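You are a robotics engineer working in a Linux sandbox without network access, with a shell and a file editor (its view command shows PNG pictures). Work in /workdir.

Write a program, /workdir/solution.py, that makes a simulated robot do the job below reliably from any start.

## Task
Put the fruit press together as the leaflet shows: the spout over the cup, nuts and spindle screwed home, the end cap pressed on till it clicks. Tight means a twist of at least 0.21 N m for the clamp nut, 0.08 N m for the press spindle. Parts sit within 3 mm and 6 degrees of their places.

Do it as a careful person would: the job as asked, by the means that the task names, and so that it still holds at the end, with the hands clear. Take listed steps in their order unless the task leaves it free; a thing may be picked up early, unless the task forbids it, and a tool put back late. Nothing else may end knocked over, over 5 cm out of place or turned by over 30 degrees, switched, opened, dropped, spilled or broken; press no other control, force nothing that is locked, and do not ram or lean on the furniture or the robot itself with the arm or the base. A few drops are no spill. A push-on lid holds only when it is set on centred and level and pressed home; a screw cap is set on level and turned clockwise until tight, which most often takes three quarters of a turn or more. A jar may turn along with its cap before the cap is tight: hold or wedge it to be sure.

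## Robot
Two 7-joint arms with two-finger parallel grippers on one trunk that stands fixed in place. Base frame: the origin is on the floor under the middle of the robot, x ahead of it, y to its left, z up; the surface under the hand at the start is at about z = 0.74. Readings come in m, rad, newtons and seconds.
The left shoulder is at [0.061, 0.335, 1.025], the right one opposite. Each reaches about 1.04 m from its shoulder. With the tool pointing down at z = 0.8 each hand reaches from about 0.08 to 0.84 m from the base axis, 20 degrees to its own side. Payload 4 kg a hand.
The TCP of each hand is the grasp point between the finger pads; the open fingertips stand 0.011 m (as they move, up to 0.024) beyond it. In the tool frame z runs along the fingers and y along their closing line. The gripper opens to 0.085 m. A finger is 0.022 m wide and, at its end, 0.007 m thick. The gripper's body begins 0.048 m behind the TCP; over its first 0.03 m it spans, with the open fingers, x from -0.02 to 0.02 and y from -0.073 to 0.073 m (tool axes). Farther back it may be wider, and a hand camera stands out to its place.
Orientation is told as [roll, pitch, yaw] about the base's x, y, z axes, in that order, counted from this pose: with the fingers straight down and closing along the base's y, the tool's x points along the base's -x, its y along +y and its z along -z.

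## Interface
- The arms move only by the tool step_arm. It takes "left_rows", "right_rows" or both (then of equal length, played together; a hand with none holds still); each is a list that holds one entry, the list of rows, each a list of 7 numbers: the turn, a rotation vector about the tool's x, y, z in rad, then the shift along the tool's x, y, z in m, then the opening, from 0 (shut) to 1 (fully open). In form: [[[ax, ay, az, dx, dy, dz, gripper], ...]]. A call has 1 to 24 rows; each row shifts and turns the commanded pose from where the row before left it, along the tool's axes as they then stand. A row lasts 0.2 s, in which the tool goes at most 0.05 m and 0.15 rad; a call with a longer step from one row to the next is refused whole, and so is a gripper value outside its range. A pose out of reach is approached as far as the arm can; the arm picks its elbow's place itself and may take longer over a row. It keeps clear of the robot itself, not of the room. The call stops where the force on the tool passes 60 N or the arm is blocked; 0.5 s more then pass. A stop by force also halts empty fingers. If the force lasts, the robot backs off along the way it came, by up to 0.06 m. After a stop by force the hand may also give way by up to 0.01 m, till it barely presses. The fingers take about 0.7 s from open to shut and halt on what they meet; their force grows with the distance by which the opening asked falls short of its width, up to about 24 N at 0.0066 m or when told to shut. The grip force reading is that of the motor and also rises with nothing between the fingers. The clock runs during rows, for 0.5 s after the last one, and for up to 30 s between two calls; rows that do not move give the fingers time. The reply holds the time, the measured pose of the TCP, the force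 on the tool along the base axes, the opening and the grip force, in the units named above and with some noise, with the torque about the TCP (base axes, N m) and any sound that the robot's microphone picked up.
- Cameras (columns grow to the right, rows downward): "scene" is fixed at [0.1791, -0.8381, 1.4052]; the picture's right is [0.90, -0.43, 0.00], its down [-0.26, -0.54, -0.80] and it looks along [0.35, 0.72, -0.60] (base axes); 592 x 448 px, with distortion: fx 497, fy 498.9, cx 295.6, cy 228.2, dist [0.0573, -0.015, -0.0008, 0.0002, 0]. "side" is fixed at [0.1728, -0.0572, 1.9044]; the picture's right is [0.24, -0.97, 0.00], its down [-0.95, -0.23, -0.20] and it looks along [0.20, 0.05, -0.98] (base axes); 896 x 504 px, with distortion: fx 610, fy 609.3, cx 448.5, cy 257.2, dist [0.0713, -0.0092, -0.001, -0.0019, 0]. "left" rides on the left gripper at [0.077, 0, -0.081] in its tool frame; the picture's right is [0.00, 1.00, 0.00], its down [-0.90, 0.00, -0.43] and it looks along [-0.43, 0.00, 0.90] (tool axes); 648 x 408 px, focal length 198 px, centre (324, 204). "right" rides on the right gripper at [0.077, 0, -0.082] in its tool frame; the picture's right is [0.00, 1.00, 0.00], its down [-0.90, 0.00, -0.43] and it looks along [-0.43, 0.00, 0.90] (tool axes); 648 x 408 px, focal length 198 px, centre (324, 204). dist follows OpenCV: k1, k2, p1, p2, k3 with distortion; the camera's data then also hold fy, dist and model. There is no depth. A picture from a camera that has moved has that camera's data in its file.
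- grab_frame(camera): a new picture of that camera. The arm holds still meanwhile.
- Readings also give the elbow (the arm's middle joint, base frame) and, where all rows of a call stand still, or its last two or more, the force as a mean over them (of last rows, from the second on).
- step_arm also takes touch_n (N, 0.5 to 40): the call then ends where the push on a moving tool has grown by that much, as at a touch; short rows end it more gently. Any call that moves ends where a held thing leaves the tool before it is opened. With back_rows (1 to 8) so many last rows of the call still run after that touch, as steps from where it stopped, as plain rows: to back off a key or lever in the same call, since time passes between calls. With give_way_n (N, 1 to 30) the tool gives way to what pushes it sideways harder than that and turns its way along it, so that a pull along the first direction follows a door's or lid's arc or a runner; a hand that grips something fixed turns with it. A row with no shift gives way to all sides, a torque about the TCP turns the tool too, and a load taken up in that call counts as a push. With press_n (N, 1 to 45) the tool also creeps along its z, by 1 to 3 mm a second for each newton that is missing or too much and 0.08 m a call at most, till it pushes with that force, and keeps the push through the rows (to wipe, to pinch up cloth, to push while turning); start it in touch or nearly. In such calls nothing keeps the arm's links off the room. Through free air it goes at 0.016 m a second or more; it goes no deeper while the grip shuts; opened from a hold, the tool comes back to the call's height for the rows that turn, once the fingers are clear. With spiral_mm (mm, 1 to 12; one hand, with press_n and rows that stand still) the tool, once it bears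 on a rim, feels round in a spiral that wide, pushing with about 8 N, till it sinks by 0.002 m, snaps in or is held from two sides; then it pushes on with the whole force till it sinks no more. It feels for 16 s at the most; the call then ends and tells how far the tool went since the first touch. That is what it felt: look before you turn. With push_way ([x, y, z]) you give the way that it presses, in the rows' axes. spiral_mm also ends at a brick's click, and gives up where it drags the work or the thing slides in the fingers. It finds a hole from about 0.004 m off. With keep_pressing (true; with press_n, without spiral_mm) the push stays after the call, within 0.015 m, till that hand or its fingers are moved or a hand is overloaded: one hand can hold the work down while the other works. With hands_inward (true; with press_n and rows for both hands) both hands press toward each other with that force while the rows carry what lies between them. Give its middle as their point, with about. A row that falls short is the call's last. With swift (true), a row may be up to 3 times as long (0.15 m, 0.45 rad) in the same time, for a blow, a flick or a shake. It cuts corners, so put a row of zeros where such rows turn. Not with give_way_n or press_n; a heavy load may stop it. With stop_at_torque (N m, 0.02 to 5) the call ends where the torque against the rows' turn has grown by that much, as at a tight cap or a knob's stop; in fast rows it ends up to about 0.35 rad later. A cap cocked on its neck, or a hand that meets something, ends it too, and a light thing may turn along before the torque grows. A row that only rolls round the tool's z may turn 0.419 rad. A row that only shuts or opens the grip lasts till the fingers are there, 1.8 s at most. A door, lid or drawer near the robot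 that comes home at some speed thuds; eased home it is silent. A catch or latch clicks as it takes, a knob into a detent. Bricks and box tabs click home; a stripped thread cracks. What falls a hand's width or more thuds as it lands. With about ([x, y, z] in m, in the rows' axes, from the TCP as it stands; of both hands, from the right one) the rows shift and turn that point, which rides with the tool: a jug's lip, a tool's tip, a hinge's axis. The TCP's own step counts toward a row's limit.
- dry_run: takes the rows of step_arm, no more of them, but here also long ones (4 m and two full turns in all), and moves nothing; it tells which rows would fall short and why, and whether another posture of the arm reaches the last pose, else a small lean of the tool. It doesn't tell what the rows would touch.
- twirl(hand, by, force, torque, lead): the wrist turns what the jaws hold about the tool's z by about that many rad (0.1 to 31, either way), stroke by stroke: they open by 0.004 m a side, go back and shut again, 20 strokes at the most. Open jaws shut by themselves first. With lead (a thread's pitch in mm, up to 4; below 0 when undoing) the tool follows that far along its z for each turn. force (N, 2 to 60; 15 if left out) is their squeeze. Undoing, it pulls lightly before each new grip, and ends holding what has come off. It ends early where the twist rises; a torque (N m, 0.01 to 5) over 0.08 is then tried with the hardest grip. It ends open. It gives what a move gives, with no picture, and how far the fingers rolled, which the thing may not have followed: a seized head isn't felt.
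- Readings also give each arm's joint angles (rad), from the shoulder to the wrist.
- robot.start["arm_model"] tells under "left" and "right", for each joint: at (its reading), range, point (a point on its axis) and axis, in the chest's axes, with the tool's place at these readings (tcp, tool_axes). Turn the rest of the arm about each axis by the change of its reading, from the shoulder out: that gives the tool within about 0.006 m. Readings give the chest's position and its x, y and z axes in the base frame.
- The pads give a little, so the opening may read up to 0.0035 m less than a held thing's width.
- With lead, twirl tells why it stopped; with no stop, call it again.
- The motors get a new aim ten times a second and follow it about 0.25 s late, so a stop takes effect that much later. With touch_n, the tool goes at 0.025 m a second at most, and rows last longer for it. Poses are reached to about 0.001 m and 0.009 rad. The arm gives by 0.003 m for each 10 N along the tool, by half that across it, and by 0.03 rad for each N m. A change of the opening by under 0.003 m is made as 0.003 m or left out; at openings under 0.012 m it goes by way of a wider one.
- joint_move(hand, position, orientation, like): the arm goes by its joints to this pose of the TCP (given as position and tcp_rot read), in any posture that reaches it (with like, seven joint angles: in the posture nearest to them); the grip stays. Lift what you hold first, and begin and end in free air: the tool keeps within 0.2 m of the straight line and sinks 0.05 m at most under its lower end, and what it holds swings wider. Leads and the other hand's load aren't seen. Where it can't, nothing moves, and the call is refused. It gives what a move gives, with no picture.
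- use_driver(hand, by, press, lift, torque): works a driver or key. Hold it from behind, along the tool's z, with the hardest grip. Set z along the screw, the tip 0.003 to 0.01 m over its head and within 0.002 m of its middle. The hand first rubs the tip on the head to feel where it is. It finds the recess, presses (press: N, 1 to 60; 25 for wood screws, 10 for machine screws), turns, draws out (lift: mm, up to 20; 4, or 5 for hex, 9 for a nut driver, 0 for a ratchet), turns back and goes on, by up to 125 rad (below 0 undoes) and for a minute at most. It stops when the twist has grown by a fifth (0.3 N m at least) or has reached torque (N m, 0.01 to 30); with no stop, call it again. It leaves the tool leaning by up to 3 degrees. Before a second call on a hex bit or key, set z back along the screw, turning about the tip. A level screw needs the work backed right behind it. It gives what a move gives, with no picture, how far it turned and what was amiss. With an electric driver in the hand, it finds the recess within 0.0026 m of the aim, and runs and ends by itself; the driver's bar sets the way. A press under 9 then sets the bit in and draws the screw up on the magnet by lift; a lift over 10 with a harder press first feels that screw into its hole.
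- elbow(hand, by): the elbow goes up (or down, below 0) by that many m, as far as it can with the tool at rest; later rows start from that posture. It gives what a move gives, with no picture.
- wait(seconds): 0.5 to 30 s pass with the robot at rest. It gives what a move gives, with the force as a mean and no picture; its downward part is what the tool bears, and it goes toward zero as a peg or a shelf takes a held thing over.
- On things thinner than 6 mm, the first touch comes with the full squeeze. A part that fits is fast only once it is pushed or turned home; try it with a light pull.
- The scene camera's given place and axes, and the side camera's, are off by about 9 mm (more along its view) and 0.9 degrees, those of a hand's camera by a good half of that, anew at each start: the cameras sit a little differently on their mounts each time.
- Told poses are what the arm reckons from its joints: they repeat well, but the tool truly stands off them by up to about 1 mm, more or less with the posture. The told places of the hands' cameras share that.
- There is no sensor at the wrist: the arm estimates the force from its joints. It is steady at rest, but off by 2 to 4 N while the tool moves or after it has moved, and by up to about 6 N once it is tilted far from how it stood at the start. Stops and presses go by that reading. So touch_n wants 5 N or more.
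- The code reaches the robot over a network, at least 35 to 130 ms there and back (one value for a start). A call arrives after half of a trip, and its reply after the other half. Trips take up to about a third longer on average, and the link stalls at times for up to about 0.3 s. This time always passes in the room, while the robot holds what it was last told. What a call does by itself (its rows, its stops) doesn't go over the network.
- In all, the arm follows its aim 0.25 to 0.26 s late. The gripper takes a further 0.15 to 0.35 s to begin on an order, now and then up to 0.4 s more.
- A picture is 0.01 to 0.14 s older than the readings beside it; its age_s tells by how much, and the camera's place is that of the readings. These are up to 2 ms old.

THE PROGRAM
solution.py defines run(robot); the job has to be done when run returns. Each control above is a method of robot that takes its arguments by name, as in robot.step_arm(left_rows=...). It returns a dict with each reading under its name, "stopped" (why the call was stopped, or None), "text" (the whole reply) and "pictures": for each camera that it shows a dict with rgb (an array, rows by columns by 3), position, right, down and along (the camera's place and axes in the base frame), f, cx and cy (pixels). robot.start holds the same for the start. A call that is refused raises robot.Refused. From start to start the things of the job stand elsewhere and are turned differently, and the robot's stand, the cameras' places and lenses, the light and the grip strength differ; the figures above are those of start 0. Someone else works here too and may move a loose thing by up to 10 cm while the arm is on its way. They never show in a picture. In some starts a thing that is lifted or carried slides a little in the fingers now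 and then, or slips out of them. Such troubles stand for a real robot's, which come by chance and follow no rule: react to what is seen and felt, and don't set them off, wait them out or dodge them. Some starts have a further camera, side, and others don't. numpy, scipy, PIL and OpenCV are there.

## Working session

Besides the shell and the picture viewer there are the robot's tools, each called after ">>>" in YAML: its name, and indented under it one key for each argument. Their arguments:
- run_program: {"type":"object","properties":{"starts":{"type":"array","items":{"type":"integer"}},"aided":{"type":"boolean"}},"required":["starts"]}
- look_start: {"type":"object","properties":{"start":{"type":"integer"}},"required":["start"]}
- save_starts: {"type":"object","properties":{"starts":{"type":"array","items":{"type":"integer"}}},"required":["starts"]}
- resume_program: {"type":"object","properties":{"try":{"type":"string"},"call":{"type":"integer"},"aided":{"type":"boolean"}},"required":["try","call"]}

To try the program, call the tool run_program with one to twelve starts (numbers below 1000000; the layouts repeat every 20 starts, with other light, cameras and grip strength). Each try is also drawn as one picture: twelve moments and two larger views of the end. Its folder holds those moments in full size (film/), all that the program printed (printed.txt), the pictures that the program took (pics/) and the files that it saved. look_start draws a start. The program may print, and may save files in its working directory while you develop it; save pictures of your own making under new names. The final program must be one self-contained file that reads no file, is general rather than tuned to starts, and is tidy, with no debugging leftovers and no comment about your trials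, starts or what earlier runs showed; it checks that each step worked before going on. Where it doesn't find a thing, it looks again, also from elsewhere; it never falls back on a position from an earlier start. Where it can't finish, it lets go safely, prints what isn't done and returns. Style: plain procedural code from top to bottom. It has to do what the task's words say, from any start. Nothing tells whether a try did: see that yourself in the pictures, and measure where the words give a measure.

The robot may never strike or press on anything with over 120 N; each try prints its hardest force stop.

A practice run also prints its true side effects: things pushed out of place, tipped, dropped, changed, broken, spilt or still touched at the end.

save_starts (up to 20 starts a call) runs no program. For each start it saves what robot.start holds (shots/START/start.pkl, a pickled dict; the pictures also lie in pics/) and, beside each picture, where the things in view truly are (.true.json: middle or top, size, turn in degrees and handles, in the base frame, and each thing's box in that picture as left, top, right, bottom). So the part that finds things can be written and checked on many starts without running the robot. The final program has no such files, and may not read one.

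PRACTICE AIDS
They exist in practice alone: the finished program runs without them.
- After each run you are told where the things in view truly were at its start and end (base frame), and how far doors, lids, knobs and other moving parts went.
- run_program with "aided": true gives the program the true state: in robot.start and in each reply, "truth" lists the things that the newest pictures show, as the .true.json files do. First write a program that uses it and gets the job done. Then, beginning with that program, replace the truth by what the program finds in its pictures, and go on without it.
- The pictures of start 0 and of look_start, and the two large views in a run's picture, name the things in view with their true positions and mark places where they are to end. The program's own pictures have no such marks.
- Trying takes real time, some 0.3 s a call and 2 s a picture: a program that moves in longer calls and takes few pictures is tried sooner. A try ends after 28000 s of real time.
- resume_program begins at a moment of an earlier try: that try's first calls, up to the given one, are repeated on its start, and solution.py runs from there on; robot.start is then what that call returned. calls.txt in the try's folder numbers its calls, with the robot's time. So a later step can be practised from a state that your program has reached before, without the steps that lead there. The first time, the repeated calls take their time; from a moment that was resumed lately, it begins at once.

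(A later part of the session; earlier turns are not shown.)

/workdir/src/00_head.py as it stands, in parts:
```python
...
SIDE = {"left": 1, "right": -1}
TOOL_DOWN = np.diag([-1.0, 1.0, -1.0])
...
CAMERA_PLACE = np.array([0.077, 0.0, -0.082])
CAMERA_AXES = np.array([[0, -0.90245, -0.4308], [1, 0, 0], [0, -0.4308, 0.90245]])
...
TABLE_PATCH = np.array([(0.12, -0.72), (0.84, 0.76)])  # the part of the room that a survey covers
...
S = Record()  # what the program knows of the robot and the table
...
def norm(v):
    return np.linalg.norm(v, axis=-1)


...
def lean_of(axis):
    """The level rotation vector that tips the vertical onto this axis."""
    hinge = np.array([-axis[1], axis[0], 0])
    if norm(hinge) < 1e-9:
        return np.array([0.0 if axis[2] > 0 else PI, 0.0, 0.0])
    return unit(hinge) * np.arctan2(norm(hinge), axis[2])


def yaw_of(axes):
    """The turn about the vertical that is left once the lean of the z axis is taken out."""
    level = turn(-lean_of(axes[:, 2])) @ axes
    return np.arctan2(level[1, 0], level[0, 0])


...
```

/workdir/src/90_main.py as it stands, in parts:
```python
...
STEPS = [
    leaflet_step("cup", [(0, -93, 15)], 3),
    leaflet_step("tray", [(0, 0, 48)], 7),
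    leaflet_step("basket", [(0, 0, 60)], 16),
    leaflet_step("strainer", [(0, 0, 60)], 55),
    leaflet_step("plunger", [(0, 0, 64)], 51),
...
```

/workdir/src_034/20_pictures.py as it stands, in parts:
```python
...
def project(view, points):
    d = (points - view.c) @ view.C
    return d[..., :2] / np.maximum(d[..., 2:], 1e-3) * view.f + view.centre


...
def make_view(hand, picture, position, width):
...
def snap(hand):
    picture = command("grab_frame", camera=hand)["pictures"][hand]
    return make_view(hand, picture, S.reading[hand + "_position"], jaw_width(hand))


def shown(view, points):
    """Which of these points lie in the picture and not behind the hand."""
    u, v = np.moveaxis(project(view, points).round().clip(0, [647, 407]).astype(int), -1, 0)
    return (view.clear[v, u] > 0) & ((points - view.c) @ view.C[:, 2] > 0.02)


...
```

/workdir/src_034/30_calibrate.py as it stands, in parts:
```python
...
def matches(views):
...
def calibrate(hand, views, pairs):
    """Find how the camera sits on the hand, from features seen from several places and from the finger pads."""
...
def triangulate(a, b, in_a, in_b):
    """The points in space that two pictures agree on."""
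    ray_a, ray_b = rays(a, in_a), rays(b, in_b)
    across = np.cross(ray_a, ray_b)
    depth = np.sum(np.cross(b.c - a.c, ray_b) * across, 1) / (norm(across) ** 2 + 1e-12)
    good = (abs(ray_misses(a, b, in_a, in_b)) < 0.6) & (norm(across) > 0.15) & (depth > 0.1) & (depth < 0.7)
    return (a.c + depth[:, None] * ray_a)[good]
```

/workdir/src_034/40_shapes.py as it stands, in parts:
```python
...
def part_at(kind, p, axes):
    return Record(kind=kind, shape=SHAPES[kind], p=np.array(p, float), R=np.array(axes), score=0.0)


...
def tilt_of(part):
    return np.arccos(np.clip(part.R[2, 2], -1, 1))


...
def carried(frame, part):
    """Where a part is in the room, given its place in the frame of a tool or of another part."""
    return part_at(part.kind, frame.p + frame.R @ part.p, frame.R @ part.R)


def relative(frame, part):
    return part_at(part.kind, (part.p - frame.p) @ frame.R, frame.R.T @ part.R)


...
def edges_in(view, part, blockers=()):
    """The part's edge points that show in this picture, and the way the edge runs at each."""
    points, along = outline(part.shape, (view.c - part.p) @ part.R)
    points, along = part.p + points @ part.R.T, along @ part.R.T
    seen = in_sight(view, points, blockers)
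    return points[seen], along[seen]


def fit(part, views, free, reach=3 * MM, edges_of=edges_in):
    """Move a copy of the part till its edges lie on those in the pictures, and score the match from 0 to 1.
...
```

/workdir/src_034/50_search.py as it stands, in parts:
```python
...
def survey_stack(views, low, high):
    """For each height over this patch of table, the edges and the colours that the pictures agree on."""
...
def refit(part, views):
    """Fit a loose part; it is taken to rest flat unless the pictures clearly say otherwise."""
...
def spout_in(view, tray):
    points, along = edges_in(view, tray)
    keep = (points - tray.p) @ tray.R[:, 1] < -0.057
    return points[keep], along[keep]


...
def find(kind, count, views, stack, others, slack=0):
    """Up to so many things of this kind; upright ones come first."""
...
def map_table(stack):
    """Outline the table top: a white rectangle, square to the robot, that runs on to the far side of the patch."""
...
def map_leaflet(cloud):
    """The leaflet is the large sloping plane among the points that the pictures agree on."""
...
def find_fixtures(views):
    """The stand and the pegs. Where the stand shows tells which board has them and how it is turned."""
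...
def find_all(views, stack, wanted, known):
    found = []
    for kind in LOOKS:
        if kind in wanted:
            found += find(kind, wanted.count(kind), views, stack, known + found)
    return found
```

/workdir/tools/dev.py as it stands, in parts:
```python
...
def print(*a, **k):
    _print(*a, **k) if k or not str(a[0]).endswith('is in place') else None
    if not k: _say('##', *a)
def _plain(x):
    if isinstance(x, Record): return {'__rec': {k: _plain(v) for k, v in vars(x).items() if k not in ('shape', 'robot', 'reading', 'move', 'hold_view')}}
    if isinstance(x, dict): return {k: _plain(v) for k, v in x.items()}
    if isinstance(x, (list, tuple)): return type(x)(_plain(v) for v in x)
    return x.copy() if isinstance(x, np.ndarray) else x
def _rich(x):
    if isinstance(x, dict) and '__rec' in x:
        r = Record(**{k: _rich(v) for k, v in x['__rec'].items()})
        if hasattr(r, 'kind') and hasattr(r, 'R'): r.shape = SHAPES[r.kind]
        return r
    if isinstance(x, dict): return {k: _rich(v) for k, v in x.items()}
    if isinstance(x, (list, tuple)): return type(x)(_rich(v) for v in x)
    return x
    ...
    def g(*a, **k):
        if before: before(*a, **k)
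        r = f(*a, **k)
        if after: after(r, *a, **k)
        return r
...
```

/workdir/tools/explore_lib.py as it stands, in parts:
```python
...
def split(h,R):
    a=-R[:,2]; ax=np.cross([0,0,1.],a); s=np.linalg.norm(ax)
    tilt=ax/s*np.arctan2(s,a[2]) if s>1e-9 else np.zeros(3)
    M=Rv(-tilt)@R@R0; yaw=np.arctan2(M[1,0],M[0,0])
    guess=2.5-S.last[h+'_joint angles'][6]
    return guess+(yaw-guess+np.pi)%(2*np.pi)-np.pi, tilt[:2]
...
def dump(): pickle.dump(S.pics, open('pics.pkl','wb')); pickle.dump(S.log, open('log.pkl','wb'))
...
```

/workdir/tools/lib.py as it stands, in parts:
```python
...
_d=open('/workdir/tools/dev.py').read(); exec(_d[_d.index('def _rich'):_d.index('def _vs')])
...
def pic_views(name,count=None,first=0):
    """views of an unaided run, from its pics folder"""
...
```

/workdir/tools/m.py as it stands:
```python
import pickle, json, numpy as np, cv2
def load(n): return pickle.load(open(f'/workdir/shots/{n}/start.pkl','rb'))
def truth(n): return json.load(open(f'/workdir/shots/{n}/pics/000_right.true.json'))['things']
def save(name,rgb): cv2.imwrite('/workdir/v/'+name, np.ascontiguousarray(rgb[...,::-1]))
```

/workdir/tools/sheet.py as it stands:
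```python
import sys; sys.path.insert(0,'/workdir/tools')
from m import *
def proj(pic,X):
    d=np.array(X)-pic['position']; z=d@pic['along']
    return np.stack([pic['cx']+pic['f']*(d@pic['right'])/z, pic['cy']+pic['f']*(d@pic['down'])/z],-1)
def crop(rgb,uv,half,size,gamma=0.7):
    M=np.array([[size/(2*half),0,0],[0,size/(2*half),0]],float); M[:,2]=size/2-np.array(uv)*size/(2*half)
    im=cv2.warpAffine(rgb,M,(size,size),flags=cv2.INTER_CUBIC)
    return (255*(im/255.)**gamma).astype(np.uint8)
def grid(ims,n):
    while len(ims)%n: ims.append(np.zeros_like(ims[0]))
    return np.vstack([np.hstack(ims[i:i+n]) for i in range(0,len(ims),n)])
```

```bash
cd /workdir; cat tools/lib.py; ls runs/035_start148 runs/035_start148/pics | head -30; ls runs/035_start148/pics | wc -l; head -5 runs/035_start148/calls.txt; cat /tmp/s2.py
```

```text
import sys, glob, pickle, time, json, os; sys.path.insert(0,'/workdir/tools')
exec(''.join(open(f).read() for f in sorted(glob.glob('/workdir/src/*.py'))))
from sheet import crop, grid, save
from m import truth
np.set_printoptions(suppress=True,linewidth=200,precision=3)
cv2.setNumThreads(1); S.base=None; S.lost={}; S.fixtures=[]
def survey_file(n): return f"/workdir/runs/{'006' if n<9 else '007'}_start{n}/views.pkl"
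def load_views(f,seat=None):
    S.seat=seat or {h:np.zeros(6) for h in SIDE}; S.table=0.74; V=[]
    for d in pickle.load(open(f,'rb')):
        v=make_view(d['hand'],d['picture'],d['position'],d['width']); v.tag=d['tag']; v.n=len(V); V.append(v)
    return V
def survey(n):
    seat,S.cloud=pickle.load(open(f'/workdir/v/cal_{n}.pkl','rb')); return load_views(survey_file(n),seat)
NAMES={'press base':'base','juice cup':'cup','juice tray':'tray','press basket':'basket','strainer disc':'strainer','plunger':'plunger','yoke bar':'yoke','hand wheel':'wheel','spacer sleeve':'sleeve','thick washer':'washer','press spindle':'spindle','end cap':'cap','clamp nut':'nut'}
def true_parts(n):
    out=[]
    for t in truth(n):
        k=NAMES[t['name']]; R=spin(np.radians(t['yaw'])); c=np.array(t['centre'])+R@[0,{'base':0.03,'tray':0.014}.get(k,0),0]
        p=part_at(k,c-UP*SHAPES[k].height/2,R); p.tilt=t['tilt']; p.mid=c; p.t=t
        if t['tilt']==0: p.p[2]=t['foot_top_z'][0]; p.mid=middle_of(p)
        out.append(p)
    return out
def overlay(v,parts,size=300,half=None,gamma=0.7,text='',dots=True):
    p=parts[0]; m=middle_of(p); uv=project(v,m); half=half or max(p.shape.radius,p.shape.height/2)*1.35*v.f/((m-v.c)@v.C[:,2])+3
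    im=crop((tone_of(v)**2*200).clip(0,255).astype(np.uint8),uv,half,size,gamma)
    for q,col in zip(parts,[(255,0,255),(0,255,255),(255,255,0)]*9):
        if dots:
            for x in (project(v,edges_in(v,q)[0])-uv)*size/2/half+size/2: cv2.circle(im,tuple((x*8).round().astype(int)),8,col,-1,cv2.LINE_AA,3)
    cv2.putText(im,text,(3,12),0,0.4,(0,0,255),1); return im
def close_views(V,p,n=99):
    m=middle_of(p); W=[v for v in V if shown(v,m[None])[0]]
    return sorted(W,key=lambda v:norm(v.c-m))[:n]
def old_views():
    S.seat=pickle.load(open('/workdir/v/cal2.pkl','rb')); V=[]
    for f in ('003','004'):
        for d in pickle.load(open(f'/workdir/runs/{f}_start2/pics.pkl','rb')):
            V.append(make_view(d['hand'],d['pic'],d['pose'][0],0.085))
    return V
_d=open('/workdir/tools/dev.py').read(); exec(_d[_d.index('def _rich'):_d.index('def _vs')])
_NAMES=NAMES; exec(_d[_d.index('def _vs'):_d.index('def _wrap')])
class Run:
    def __init__(s,name): s.L=pickle.load(open(f'/workdir/runs/{name}/views.pkl','rb')); S.table=0.74; s.seat=s.L[-1]['state']['seat']
    def __getitem__(s,i):
        global _truth
        d=s.L[i]; vars(S).update(_rich(d['state'])); S.seat=s.seat; S.lost=S.lost if isinstance(S.lost,dict) else ({S.lost.kind:S.lost} if S.lost else {}); pic=dict(d['picture']); pic['rgb']=cv2.imdecode(pic['rgb'],1); _truth=d['truth']
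        v=make_view(d['hand'],pic,d['position'],d['width']); v.n=i; v.tag=d['tag']; v.truth=d['truth']; return v
def sheet(run,ids,half=130,size=330,at=(324,230),cols=4):
    R=Run(run); ims=[]
    for i in ids:
        v=R[i]; im=crop(v.rgb,at,half,size); cv2.putText(im,f"{i} {''.join(v.tag)}",(4,14),0,0.45,(255,255,0),1); ims.append(im)
    save('a.png',grid(ims,min(cols,len(ims))))

def pic_views(name,count=None,first=0):
    """views of an unaided run, from its pics folder"""
    S.table=0.74; S.seat=getattr(S,'seat',None) or {h:np.zeros(6) for h in SIDE}; V=[]
    fs=[f for f in sorted(glob.glob(f'/workdir/runs/{name}/pics/*.png'),key=lambda f:int(os.path.basename(f).split('_')[0])) if not os.path.basename(f).startswith('000')]
    for f in fs[first:None if count is None else first+count]:
        j=json.load(open(f[:-4]+'.json')); j['rgb']=cv2.imread(f)[...,::-1].copy(); h=f.split('_')[-1][:-4]
        A=np.stack([j['right'],j['down'],j['along']],1)@CAMERA_AXES.T
        v=make_view(h,j,np.array(j['position'])-A@(CAMERA_PLACE-[0,0,0 if h=='right' else -0.001]),0.085); v.file=os.path.basename(f); V.append(v)
    return V
runs/035_start148:
calls.txt
film
film.png
pics
printed.txt
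solution.py

runs/035_start148/pics:
000_left.json
000_left.png
000_right.json
000_right.png
000_scene.json
000_scene.png
000_side.json
000_side.png
010_left.json
010_left.png
014_left.json
014_left.png
016_left.json
016_left.png
020_left.json
020_left.png
022_left.json
022_left.png
024_left.json
024_left.png
027_left.json
398
1 1.1 s step_arm
2 5.2 s joint_move
3 6.2 s step_arm
4 7.2 s step_arm
5 10.3 s joint_move
exec(open('/workdir/tools/lib.py').read())
ALL=[s.kind for s in STEPS]
for f in sorted(glob.glob('v/ground/seat_*.pkl'))[int(sys.argv[1])::2]:
    n=int(f.split('start')[1][:-4]); S.seat=pickle.load(open(f,'rb')); V=pic_views(os.path.basename(f)[5:-4],22); S.base=None; S.lost={}; S.fixtures=[]; S.boards=[]
    cloud=[triangulate(*p) for h in SIDE for p in matches([v for v in V if v.hand==h])]
    st=survey_stack(V,*TABLE_PATCH); map_table(st); map_leaflet(np.vstack(cloud)); S.boards=find('board',2,V,st,[]); S.base=find('base',1,V,st,[])[0]; S.fixtures=find_fixtures(V); F=[S.base]+find_all(V,st,ALL,[S.base]); s=f'{n}: boards {len(S.boards)}'
    for p in true_parts(n%20):
        c=[q for q in F if q.kind==p.kind]; q=min(c,key=lambda q:norm(middle_of(q)-p.mid)) if c else None
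        if q is None: s+=f' {p.kind}/{p.tilt} NONE;'; continue
        d=norm(middle_of(q)-p.mid)*1e3; dt=np.degrees(tilt_of(q))-p.tilt
        if d>4 or abs(dt)>6: s+=f' {p.kind}/{p.tilt} d{d:.1f} t{dt:.0f} s{q.score:.2f};'
    print(s,flush=True); del st,V
```

View /workdir/runs/035_start148/film.png

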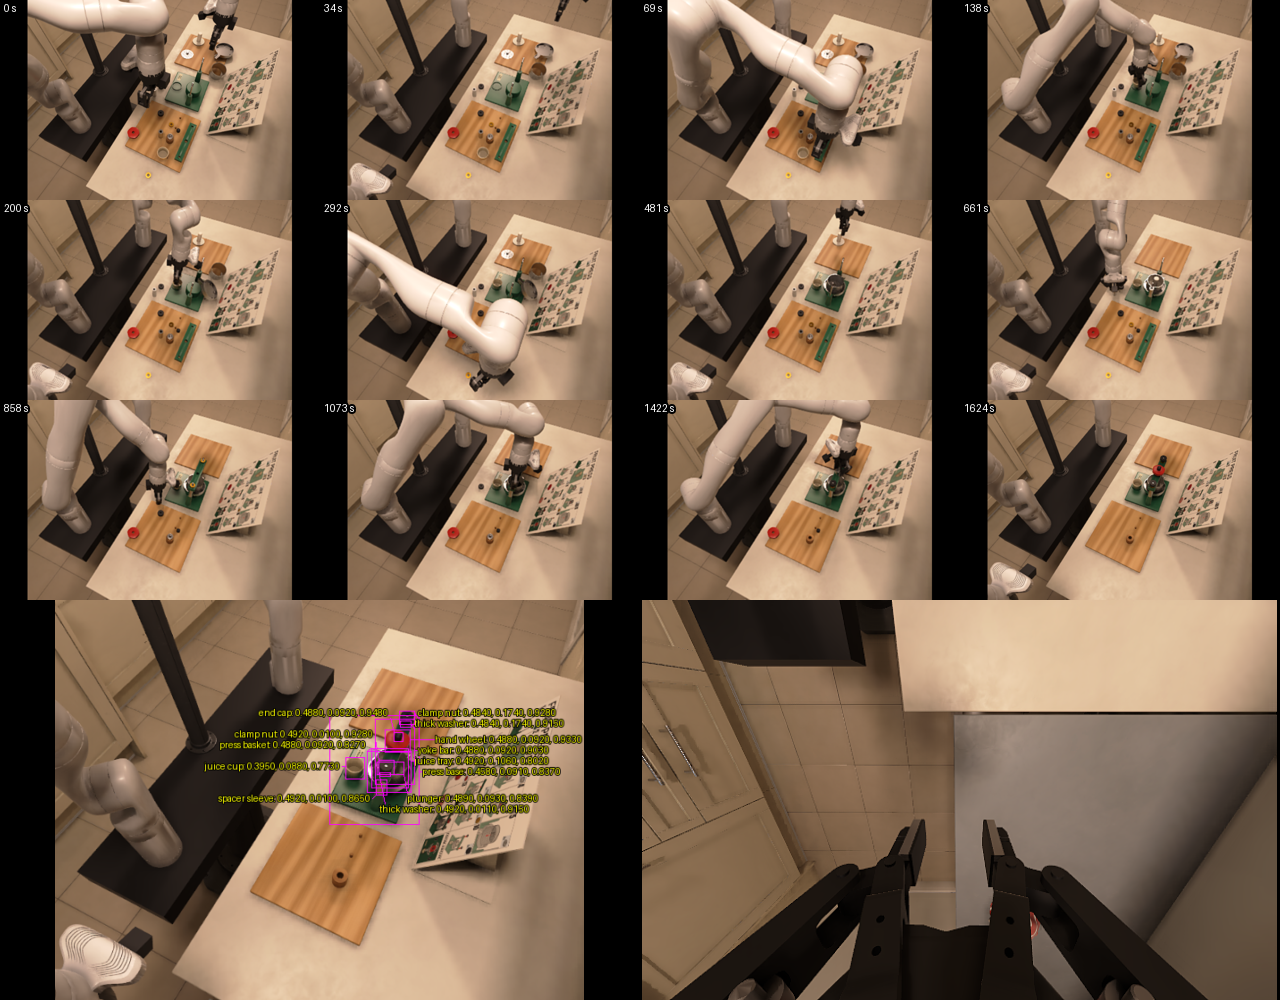

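```bash
cd /workdir; for n in 140 141 143 145 146 148; do echo $n $(stat -c '%y' runs/035_start$n/pics/000_left.png | cut -c12-19) $(stat -c '%y' runs/035_start$n/film.png| cut -c12-19) $(ls -t runs/035_start$n/pics | head -1); done; grep -n "" runs/035_start148/calls.txt | awk '$2>170 && $2<480' | awk '{printf "%s:%s:%s ", $1,$2,substr($4,1,6)}' | sed 's/[0-9]*:\([0-9]*:[0-9.]*:\)/\1/g'; ls runs/035_start148/film; cat runs/035_start148/pics/010_left.json
```

```text
140 00:00:00 00:00:00 000_left.json
141 00:00:00 00:00:00 000_left.json
143 00:00:00 00:00:00 000_left.json
145 00:00:00 00:00:00 000_left.json
146 00:00:00 00:00:00 000_left.json
148 00:00:00 00:00:00 000_left.json
99:171.5:step_a 100:171.6:grab_f 101:172.6:dry_ru 102:172.7:dry_ru 103:175.2:step_a 104:175.3:grab_f 105:176.4:step_a 106:178.3:step_a 107:179.3:step_a 108:179.4:grab_f 109:181.2:step_a 110:181.3:grab_f 111:182.6:step_a 112:183.7:step_a 113:189.1:step_a 114:190.3:step_a 115:191.3:step_a 116:192.5:step_a 117:193.6:step_a 118:197.5:step_a 119:197.6:grab_f 120:199.9:step_a 121:200.1:grab_f 122:202.2:step_a 123:202.3:grab_f 124:204.4:step_a 125:204.5:grab_f 126:207.0:step_a 127:207.2:grab_f 128:221.7:step_a 129:222.8:step_a 130:224.3:joint_ 131:225.3:step_a 132:228.2:step_a 133:228.3:grab_f 134:231.4:step_a 135:231.5:grab_f 136:234.4:step_a 137:235.5:step_a 138:235.7:grab_f 139:237.8:step_a 140:237.9:grab_f 141:240.2:step_a 142:240.3:grab_f 143:243.5:step_a 144:243.6:grab_f 145:246.7:step_a 146:246.8:grab_f 147:252.1:step_a 148:252.3:grab_f 149:255.3:step_a 150:256.4:step_a 151:256.5:grab_f 152:258.7:step_a 153:258.8:grab_f 154:262.8:step_a 155:262.9:grab_f 156:267.8:step_a 157:269.3:joint_ 158:270.4:step_a 159:273.8:step_a 160:273.9:grab_f 161:277.0:step_a 162:278.1:step_a 163:278.2:grab_f 164:281.1:step_a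 165:281.2:grab_f 166:283.4:step_a 167:283.5:grab_f 168:285.8:step_a 169:285.9:grab_f 170:289.0:step_a 171:289.2:grab_f 172:292.3:step_a 173:292.4:grab_f 174:297.8:step_a 175:297.9:grab_f 176:301.1:step_a 177:301.2:grab_f 178:303.3:step_a 179:303.4:grab_f 180:307.4:step_a 181:307.5:grab_f 182:313.0:step_a 183:314.2:step_a 184:315.2:step_a 185:317.5:joint_ 186:318.6:step_a 187:345.2:step_a 188:347.0:step_a 189:348.1:step_a 190:348.2:grab_f 191:350.7:step_a 192:350.9:grab_f 193:353.6:step_a 194:353.7:grab_f 195:355.8:step_a 196:356.0:grab_f 197:359.6:dry_ru 198:359.7:dry_ru 199:361.5:step_a 200:361.7:grab_f 201:362.9:step_a 202:366.6:step_a 203:367.6:step_a 204:367.8:grab_f 205:369.6:step_a 206:369.7:grab_f 207:371.0:step_a 208:372.6:step_a 209:376.9:step_a 210:377.0:grab_f 211:378.2:step_a 212:379.3:step_a 213:379.4:grab_f 214:380.6:step_a 215:380.8:grab_f 216:382.2:step_a 217:385.2:step_a 218:386.8:step_a 219:388.1:step_a 220:389.1:step_a 221:391.4:step_a 222:391.6:grab_f 223:393.9:step_a 224:394.0:grab_f 225:394.7:dry_ru 226:394.8:dry_ru 227:397.7:step_a 228:397.8:grab_f 229:400.1:step_a 230:400.2:grab_f 231:402.5:step_a 232:402.6:grab_f 233:404.7:step_a 234:404.9:grab_f 235:405.5:dry_ru 236:405.6:dry_ru 237:408.1:step_a 238:408.2:grab_f 239:409.4:step_a 240:411.4:step_a 241:412.5:step_a 242:412.6:grab_f 243:414.5:step_a 244:414.7:grab_f 245:415.9:step_a 246:417.0:step_a 247:421.1:step_a 248:421.2:grab_f 249:422.4:step_a 250:422.6:grab_f 251:423.7:step_a 252:427.3:step_a 253:429.4:step_a 254:430.6:step_a 255:431.6:step_a 256:433.3:step_a 257:433.5:grab_f 258:435.8:step_a 259:435.9:grab_f 260:436.5:dry_ru 261:436.6:dry_ru 262:440.1:step_a 263:440.2:grab_f 264:442.5:step_a 265:442.7:grab_f 266:443.1:dry_ru 267:443.2:dry_ru 268:445.4:step_a 269:445.6:grab_f 270:446.7:step_a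 271:448.5:step_a 272:449.5:step_a 273:449.6:grab_f 274:451.3:step_a 275:451.4:grab_f 276:452.7:step_a 277:453.8:step_a 278:458.4:step_a 279:458.6:grab_f 280:459.9:step_a 281:460.9:step_a 282:466.3:step_a 283:468.2:step_a 284:469.8:step_a 285:471.1:step_a 286:472.3:step_a 287:474.1:step_a 288:474.3:grab_f 289:476.6:step_a 290:476.7:grab_f 291:477.4:dry_ru 292:477.5:dry_ru 00_0s.png
01_34s.png
02_69s.png
03_138s.png
04_200s.png
05_292s.png
06_481s.png
07_661s.png
08_858s.png
09_1073s.png
10_1422s.png
11_1624s.png
{"position": [0.3266, 0.5158, 1.0629], "right": [-0.5665, 0.8241, 0.001], "down": [0.7465, 0.5127, 0.4241], "along": [0.349, 0.241, -0.9056], "f": 198.4, "cx": 324.0, "cy": 204.0, "age_s": 0.034}
```

```bash
cd /workdir; cat > /tmp/cal.py <<'EOF'
exec(open('/workdir/tools/lib.py').read())
for name in sys.argv[1:]:
    S.seat={h:np.zeros(6) for h in SIDE}; V=pic_views(name,22); S.base=None; S.lost={}; S.fixtures=[]; S.boards=[]
    pairs={h:matches([v for v in V if v.hand==h]) for h in SIDE}
    for h in SIDE: calibrate(h,[v for v in V if v.hand==h],pairs[h])
    st=survey_stack(V,*TABLE_PATCH); map_table(st); map_leaflet(np.vstack([triangulate(*p) for h in SIDE for p in pairs[h]]))
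    S.boards=find('board',2,V,st,[]); S.base=find('base',1,V,st,[])[0]; S.fixtures=find_fixtures(V); S.loose=find_all(V,st,[s.kind for s in STEPS],[S.base])
    exec(_d[_d.index('def _plain'):_d.index('def _rich')])
    pickle.dump(_plain(S),open(f'/workdir/v/S_{name}.pkl','wb')); print(name,S.base.p,np.degrees(yaw_of(S.base.R)),[(p.kind,p.p,np.degrees(yaw_of(p.R))) for p in S.loose if p.kind=='tray'])
EOF
time (python /tmp/cal.py 035_start148 & python /tmp/cal.py 035_start140; wait)
python - <<'EOF'
exec(open('/workdir/tools/lib.py').read())
ims=[]
for n in (108,110,119,125,190,192,194,196,200,204,206,210,213,215,222,224):
    im=cv2.imread(f'runs/035_start148/pics/{n:03d}_left.png')[...,::-1] if os.path.exists(f'runs/035_start148/pics/{n:03d}_left.png') else cv2.imread(f'runs/035_start148/pics/{n:03d}_right.png')[...,::-1]
    im=crop(im.copy(),(324,204),190,340,0.8); cv2.putText(im,str(n),(4,14),0,0.5,(255,255,0),1); ims.append(im)
save('a.png',grid(ims,4))
EOF
```

```text
035_start140 [0.494 0.05  0.74 ] -0.05788604029429092 [('tray', array([0.572, 0.459, 0.748]), np.float64(-3.8279703033431245))]
035_start148 [0.488 0.092 0.74 ] -87.15197959764934 [('tray', array([0.552, 0.455, 0.75 ]), np.float64(-19.869557150052277))]
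real	0m59.674s
user	1m52.911s
sys	0m2.635s
[ WARN:0@0.349] global loadsave.cpp:275 findDecoder imread_('runs/035_start148/pics/108_right.png'): can't open/read file: check file path/integrity
Traceback (most recent call last):
  File "<stdin>", line 4, in <module>
TypeError: 'NoneType' object is not subscriptable
```

View /workdir/v/a.png

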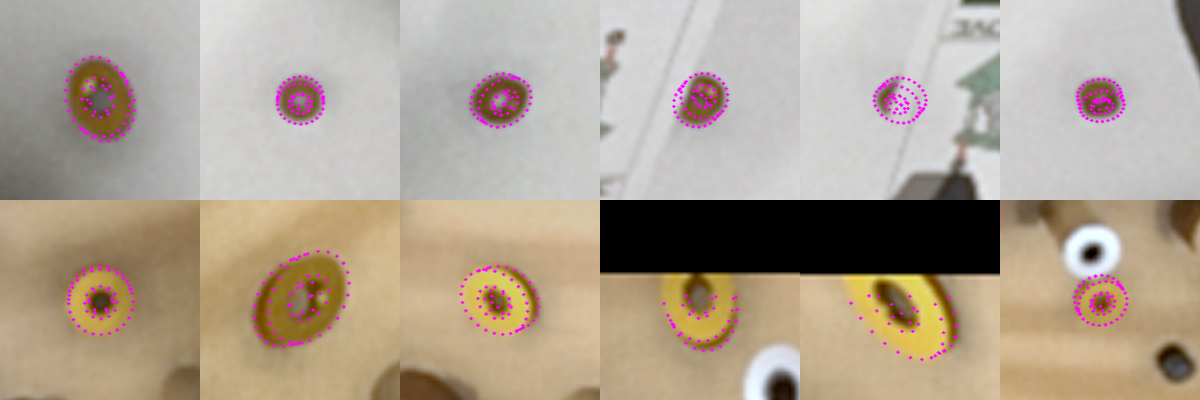

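```bash
cd /workdir; cat > /tmp/pics.py <<'EOF'
exec(open('/workdir/tools/lib.py').read())
def load(name):
    vars(S).update(vars(_rich(pickle.load(open(f'/workdir/v/S_{name}.pkl','rb')))))
def files(name):
    return [f for f in sorted(glob.glob(f'/workdir/runs/{name}/pics/*.png'),key=lambda f:int(os.path.basename(f).split('_')[0])) if not os.path.basename(f).startswith('000')]
def grabs(name): return [(int(l.split()[0]),float(l.split()[1])) for l in open(f'/workdir/runs/{name}/calls.txt') if 'grab_frame' in l]
def pv(name,i,width=0.085):
    f=files(name)[i]; j=json.load(open(f[:-4]+'.json')); j['rgb']=cv2.imread(f)[...,::-1].copy(); h=f.split('_')[-1][:-4]
    A=np.stack([j['right'],j['down'],j['along']],1)@CAMERA_AXES.T
    v=make_view(h,j,np.array(j['position'])-A@(CAMERA_PLACE-[0,0,0 if h=='right' else -0.001]),width); v.n=i; return v
def psheet(name,ids,half=190,size=340,cols=4,at=(324,204)):
    ims=[]; F=files(name); G=grabs(name)
    for i in ids:
        im=crop(cv2.imread(F[i])[...,::-1].copy(),at,half,size,0.8); cv2.putText(im,f'{i} c{G[i][0]} t{G[i][1]:.0f}',(4,14),0,0.5,(255,255,0),1); ims.append(im)
    save('a.png',grid(ims,cols))
EOF
python - <<'EOF'
exec(open('/tmp/pics.py').read())
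n='035_start148'; G=grabs(n); print(len(G),len(files(n))); ids=[i for i,g in enumerate(G) if g[0] in (108,110,119,125,190,192,194,196,200,204,206,210,213,215,222,224)]; psheet(n,ids)
EOF
```

```text
195 195
```

View /workdir/v/a.png

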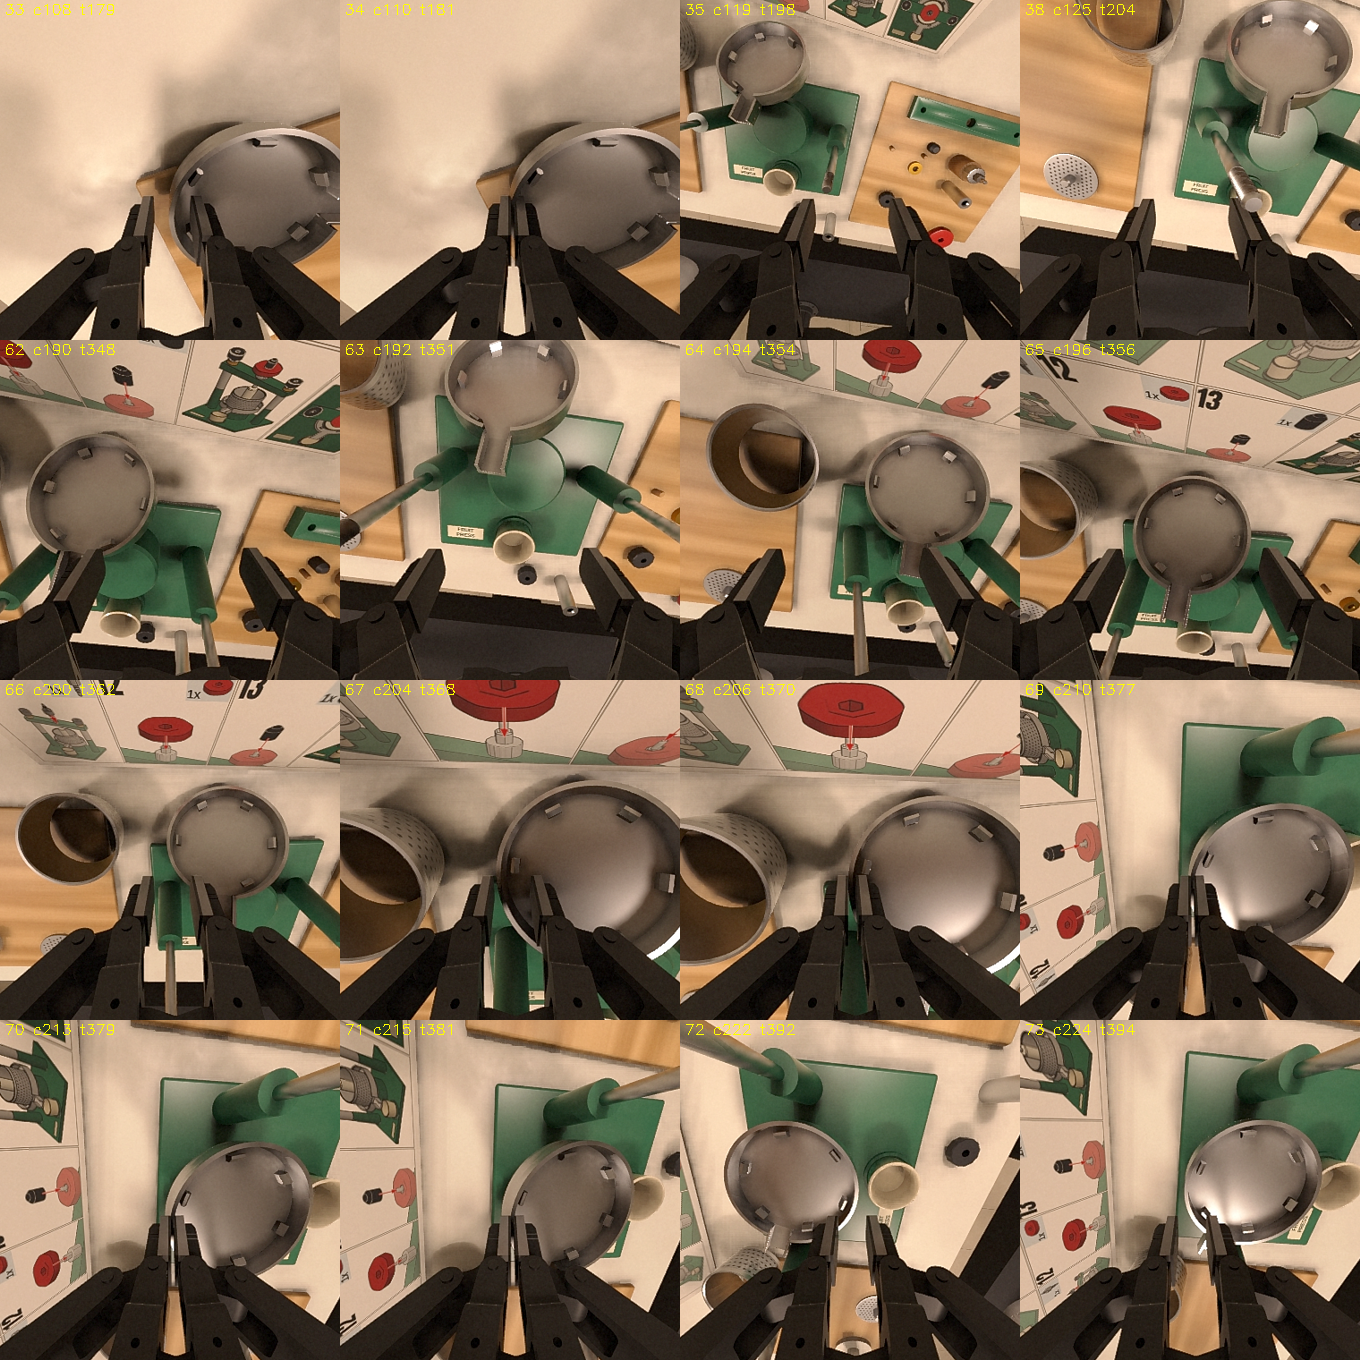

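```bash
cd /workdir; python - <<'EOF'
exec(open('/tmp/pics.py').read())
n='035_start140'; load(n); G=grabs(n)
seat=carried(S.base,part_at('tray',[0,0,0.048],np.eye(3))); spout=seat.p+seat.R@[0,-0.07,0.015]
ims=[]
for i in range(30,len(G)):
    j=json.load(open(files(n)[i][:-4]+'.json')); c=np.array(j['position'])
    if norm((c-spout)[:2])>0.13 or G[i][1]<150: continue
    v=pv(n,i,0.03)
    if not shown(v,spout[None])[0]: continue
    uv=project(v,spout); half=0.04*v.f/((spout-v.c)@v.C[:,2]); size=170
    im=crop(v.rgb,uv,half,size,0.8)
    for x in (project(v,spout_in(v,seat)[0])-uv)*size/2/half+size/2: cv2.circle(im,tuple((x*8).round().astype(int)),6,(255,0,255),-1,cv2.LINE_AA,3)
    cv2.putText(im,f'{i} t{G[i][1]:.0f}',(3,12),0,0.4,(255,255,0),1); ims.append(im)
print(len(ims)); save('a.png',grid(ims[:56],8))
EOF
```

```text
44
```

View /workdir/v/a.png

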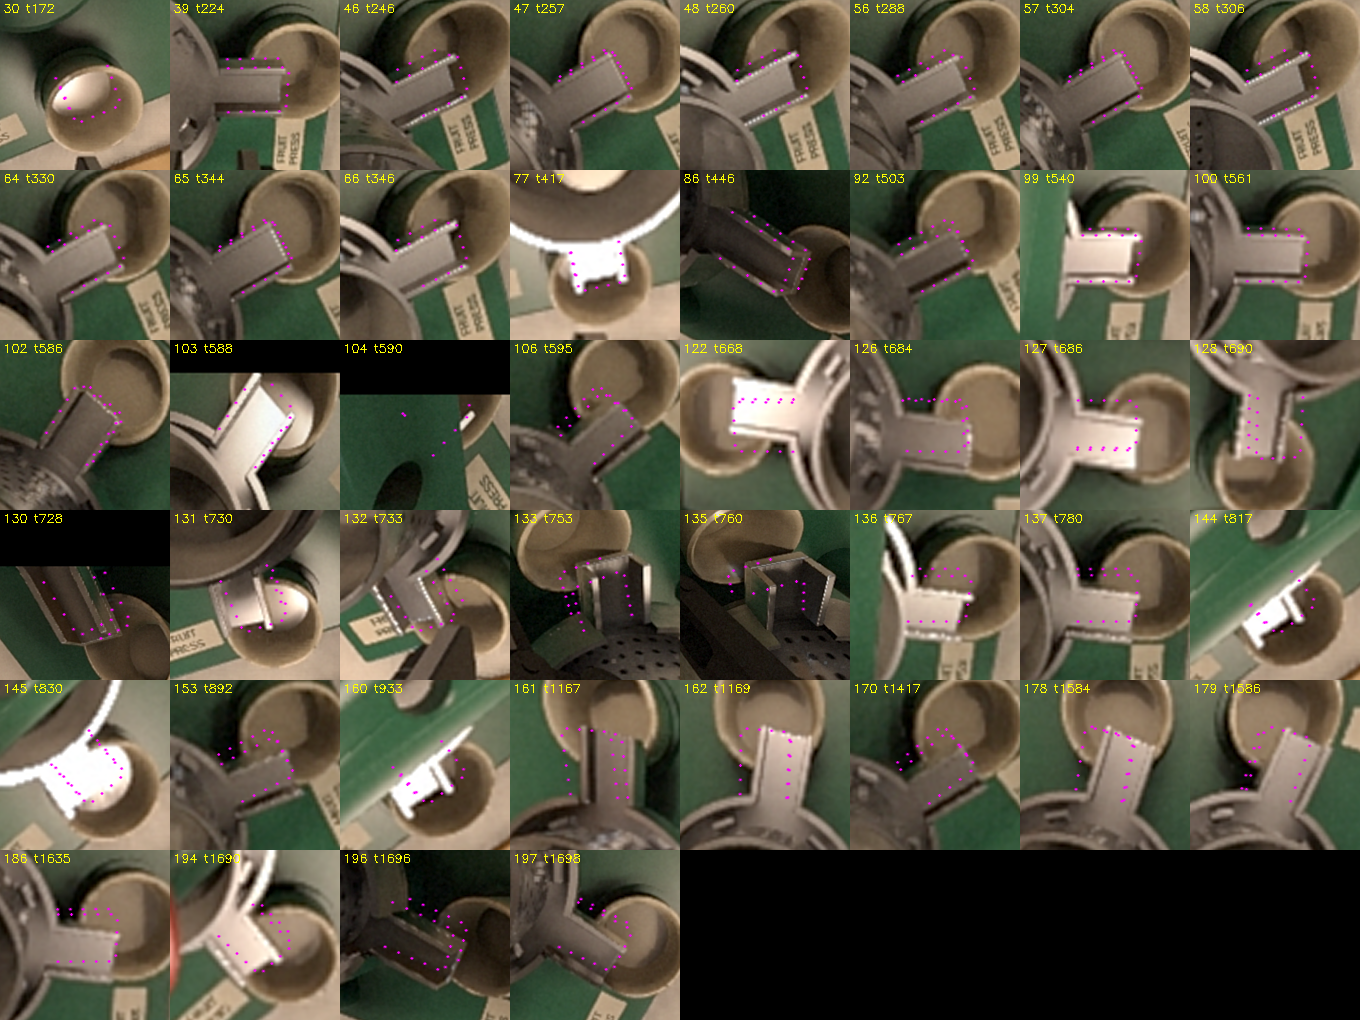

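```bash
cd /workdir; python - <<'EOF'
exec(open('/tmp/pics.py').read())
psheet('035_start140',list(range(95,109))+[134,135],half=200)
EOF
awk '$2>525 && $2<610' runs/035_start140/calls.txt | awk '{printf "%s:%s:%s ", $1,$2,substr($4,1,6)}'; ls runs/035_start140/film
```

```text
345:525.4:step_a 346:525.5:grab_f 347:526.6:step_a 348:528.5:step_a 349:529.5:step_a 350:529.6:grab_f 351:531.5:step_a 352:531.6:grab_f 353:532.9:step_a 354:533.9:step_a 355:539.1:step_a 356:540.1:step_a 357:540.2:grab_f 358:541.4:step_a 359:543.8:step_a 360:544.8:step_a 361:546.1:step_a 362:553.1:step_a 363:555.1:step_a 364:556.7:step_a 365:557.9:step_a 366:558.9:step_a 367:560.7:step_a 368:560.8:grab_f 369:562.9:step_a 370:563.0:grab_f 371:564.4:step_a 372:565.4:step_a 373:570.9:step_a 374:573.3:step_a 375:574.3:step_a 376:576.5:joint_ 377:577.5:step_a 378:583.6:step_a 379:585.4:step_a 380:585.5:grab_f 381:587.7:step_a 382:587.8:grab_f 383:589.9:step_a 384:590.0:grab_f 385:592.1:step_a 386:592.1:grab_f 387:594.6:step_a 388:594.7:grab_f 389:603.5:step_a 390:605.1:step_a 391:606.4:joint_ 392:607.4:step_a 00_0s.png
01_32s.png
02_82s.png
03_162s.png
04_251s.png
05_346s.png
06_539s.png
07_761s.png
08_939s.png
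09_1133s.png
10_1525s.png
11_1709s.png
```

View /workdir/v/a.png

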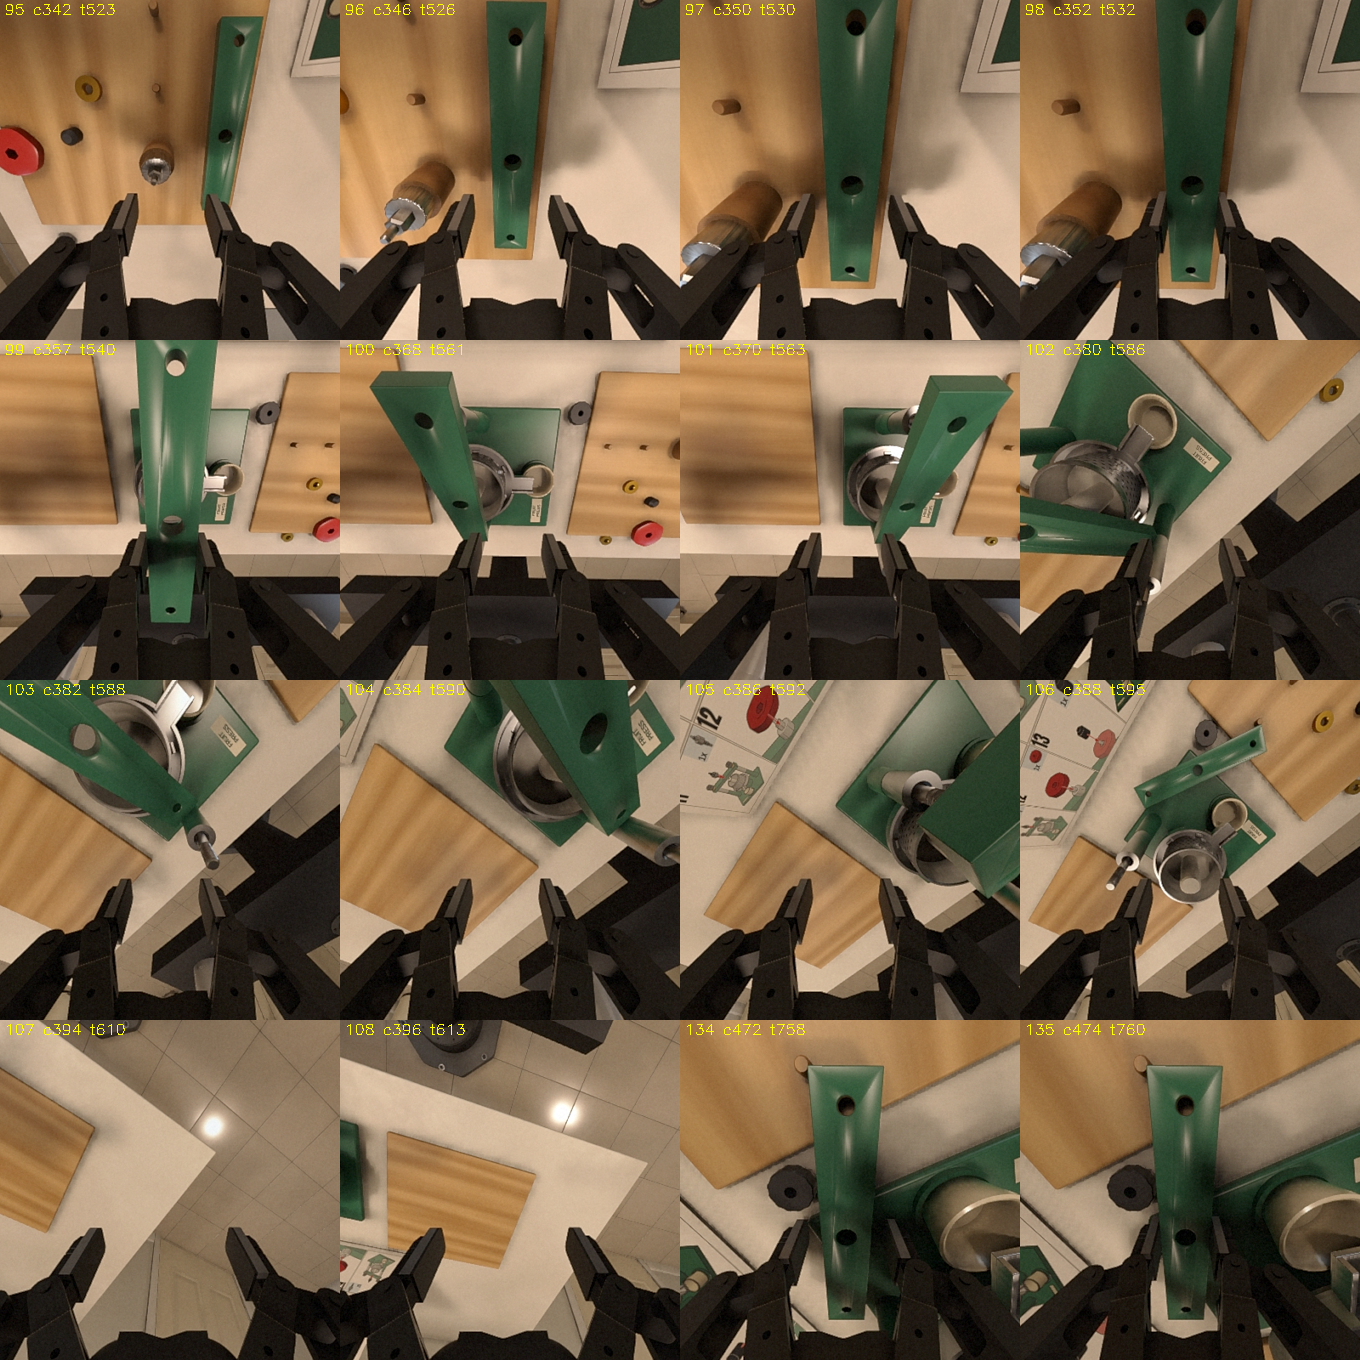

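```bash
cd /workdir; python - <<'EOF'
exec(open('/tmp/pics.py').read())
n='035_start140'; load(n)
S.mounted=[part_at(s.kind,s.places[k],np.eye(3)) for s,k in zip(STEPS[:7],[0,0,0,0,0,0,1])]
y=[p for p in S.loose if p.kind=='yoke'][0]
V=[pv(n,i,w) for i,w in ((95,.055),(96,.055),(97,.055),(98,.033),(99,.033))]
for v in V: print(v.n,v.hand,v.p*1e3,np.degrees(yaw_of(v.R@TOOL_DOWN)),np.degrees(lean_of((v.R@TOOL_DOWN)[:,2])))
y1=refit(y,V[:2]); y2=refit(y1,V[1:3]); print(y1.p*1e3,np.degrees(yaw_of(y1.R)),y1.score,y2.p*1e3,np.degrees(yaw_of(y2.R)),y2.score)
y3=fit(y2,[V[3]],[0.3,0.3,0,0,0,0.1]); print('held98',y3.p*1e3,np.degrees(yaw_of(y3.R)),y3.score, relative(V[3],y3).p*1e3)
y4=carried(V[4],relative(V[3],y3)); print('carried99',y4.p*1e3,np.degrees(yaw_of(y4.R)),np.degrees(tilt_of(y4)))
y5=fit(y4,[V[4]],[0.3,0.3,0.3,0.1,0.5,0.1]); print('fit99',y5.p*1e3,np.degrees(yaw_of(y5.R)),np.degrees(tilt_of(y5)),y5.score)
V[4].blockers=[y4]; b=fit(S.base,[V[4]],[1,1,0,0,0,0],edges_of=press_edges); print('base',S.base.p*1e3,np.degrees(yaw_of(S.base.R)),b.p*1e3,b.score)
ims=[]
for v,ps in ((V[3],[y3]),(V[4],[y4,b])):
    im=cv2.resize(v.rgb[:,174:474],None,fx=2.2,fy=2.2,interpolation=cv2.INTER_CUBIC); v.blockers=[]
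    for q,col in zip(ps,[(255,0,255),(0,255,255)]):
        for x in (project(v,edges_in(v,q)[0])-[174,0]+0.5)*2.2-0.5: cv2.circle(im,tuple((x*8).round().astype(int)),8,col,-1,cv2.LINE_AA,3)
    ims.append(im)
save('a.png',np.hstack(ims))
EOF
```

```text
95 right [ 559.03  -297.884  857.821] -91.67464368038695 [0.058 0.011 0.   ]
96 right [ 615.887 -289.534  806.838] -90.72206938988695 [0.045 0.173 0.   ]
97 right [ 616.498 -287.209  774.421] -90.73307183602356 [0.061 0.153 0.   ]
98 right [ 616.63  -287.209  774.021] -90.73940419970995 [0.061 0.193 0.   ]
99 right [489.969  51.073 975.074] 179.21485435390431 [-0.337 -0.318  0.   ]
[ 616.068 -291.823  750.   ] 89.23921152744863 0.5112194276589784 [ 615.987 -297.719  750.   ] 89.15742125494816 0.49845764770593587
held98 [ 616.378 -298.996  750.   ] 89.2906041195722 0.3800284694420664 [-11.815  -0.019  24.009]
carried99 [478.289  51.113 950.999] -0.7558555577813286 0.5889723369503379
fit99 [473.884  50.53  951.115] -2.129455440668244 12.71360598473613 0.28544429324223597
base [493.519  49.908 740.   ] -0.05788604029429092 [493.746  49.589 740.   ] 0.4605981209540896
```

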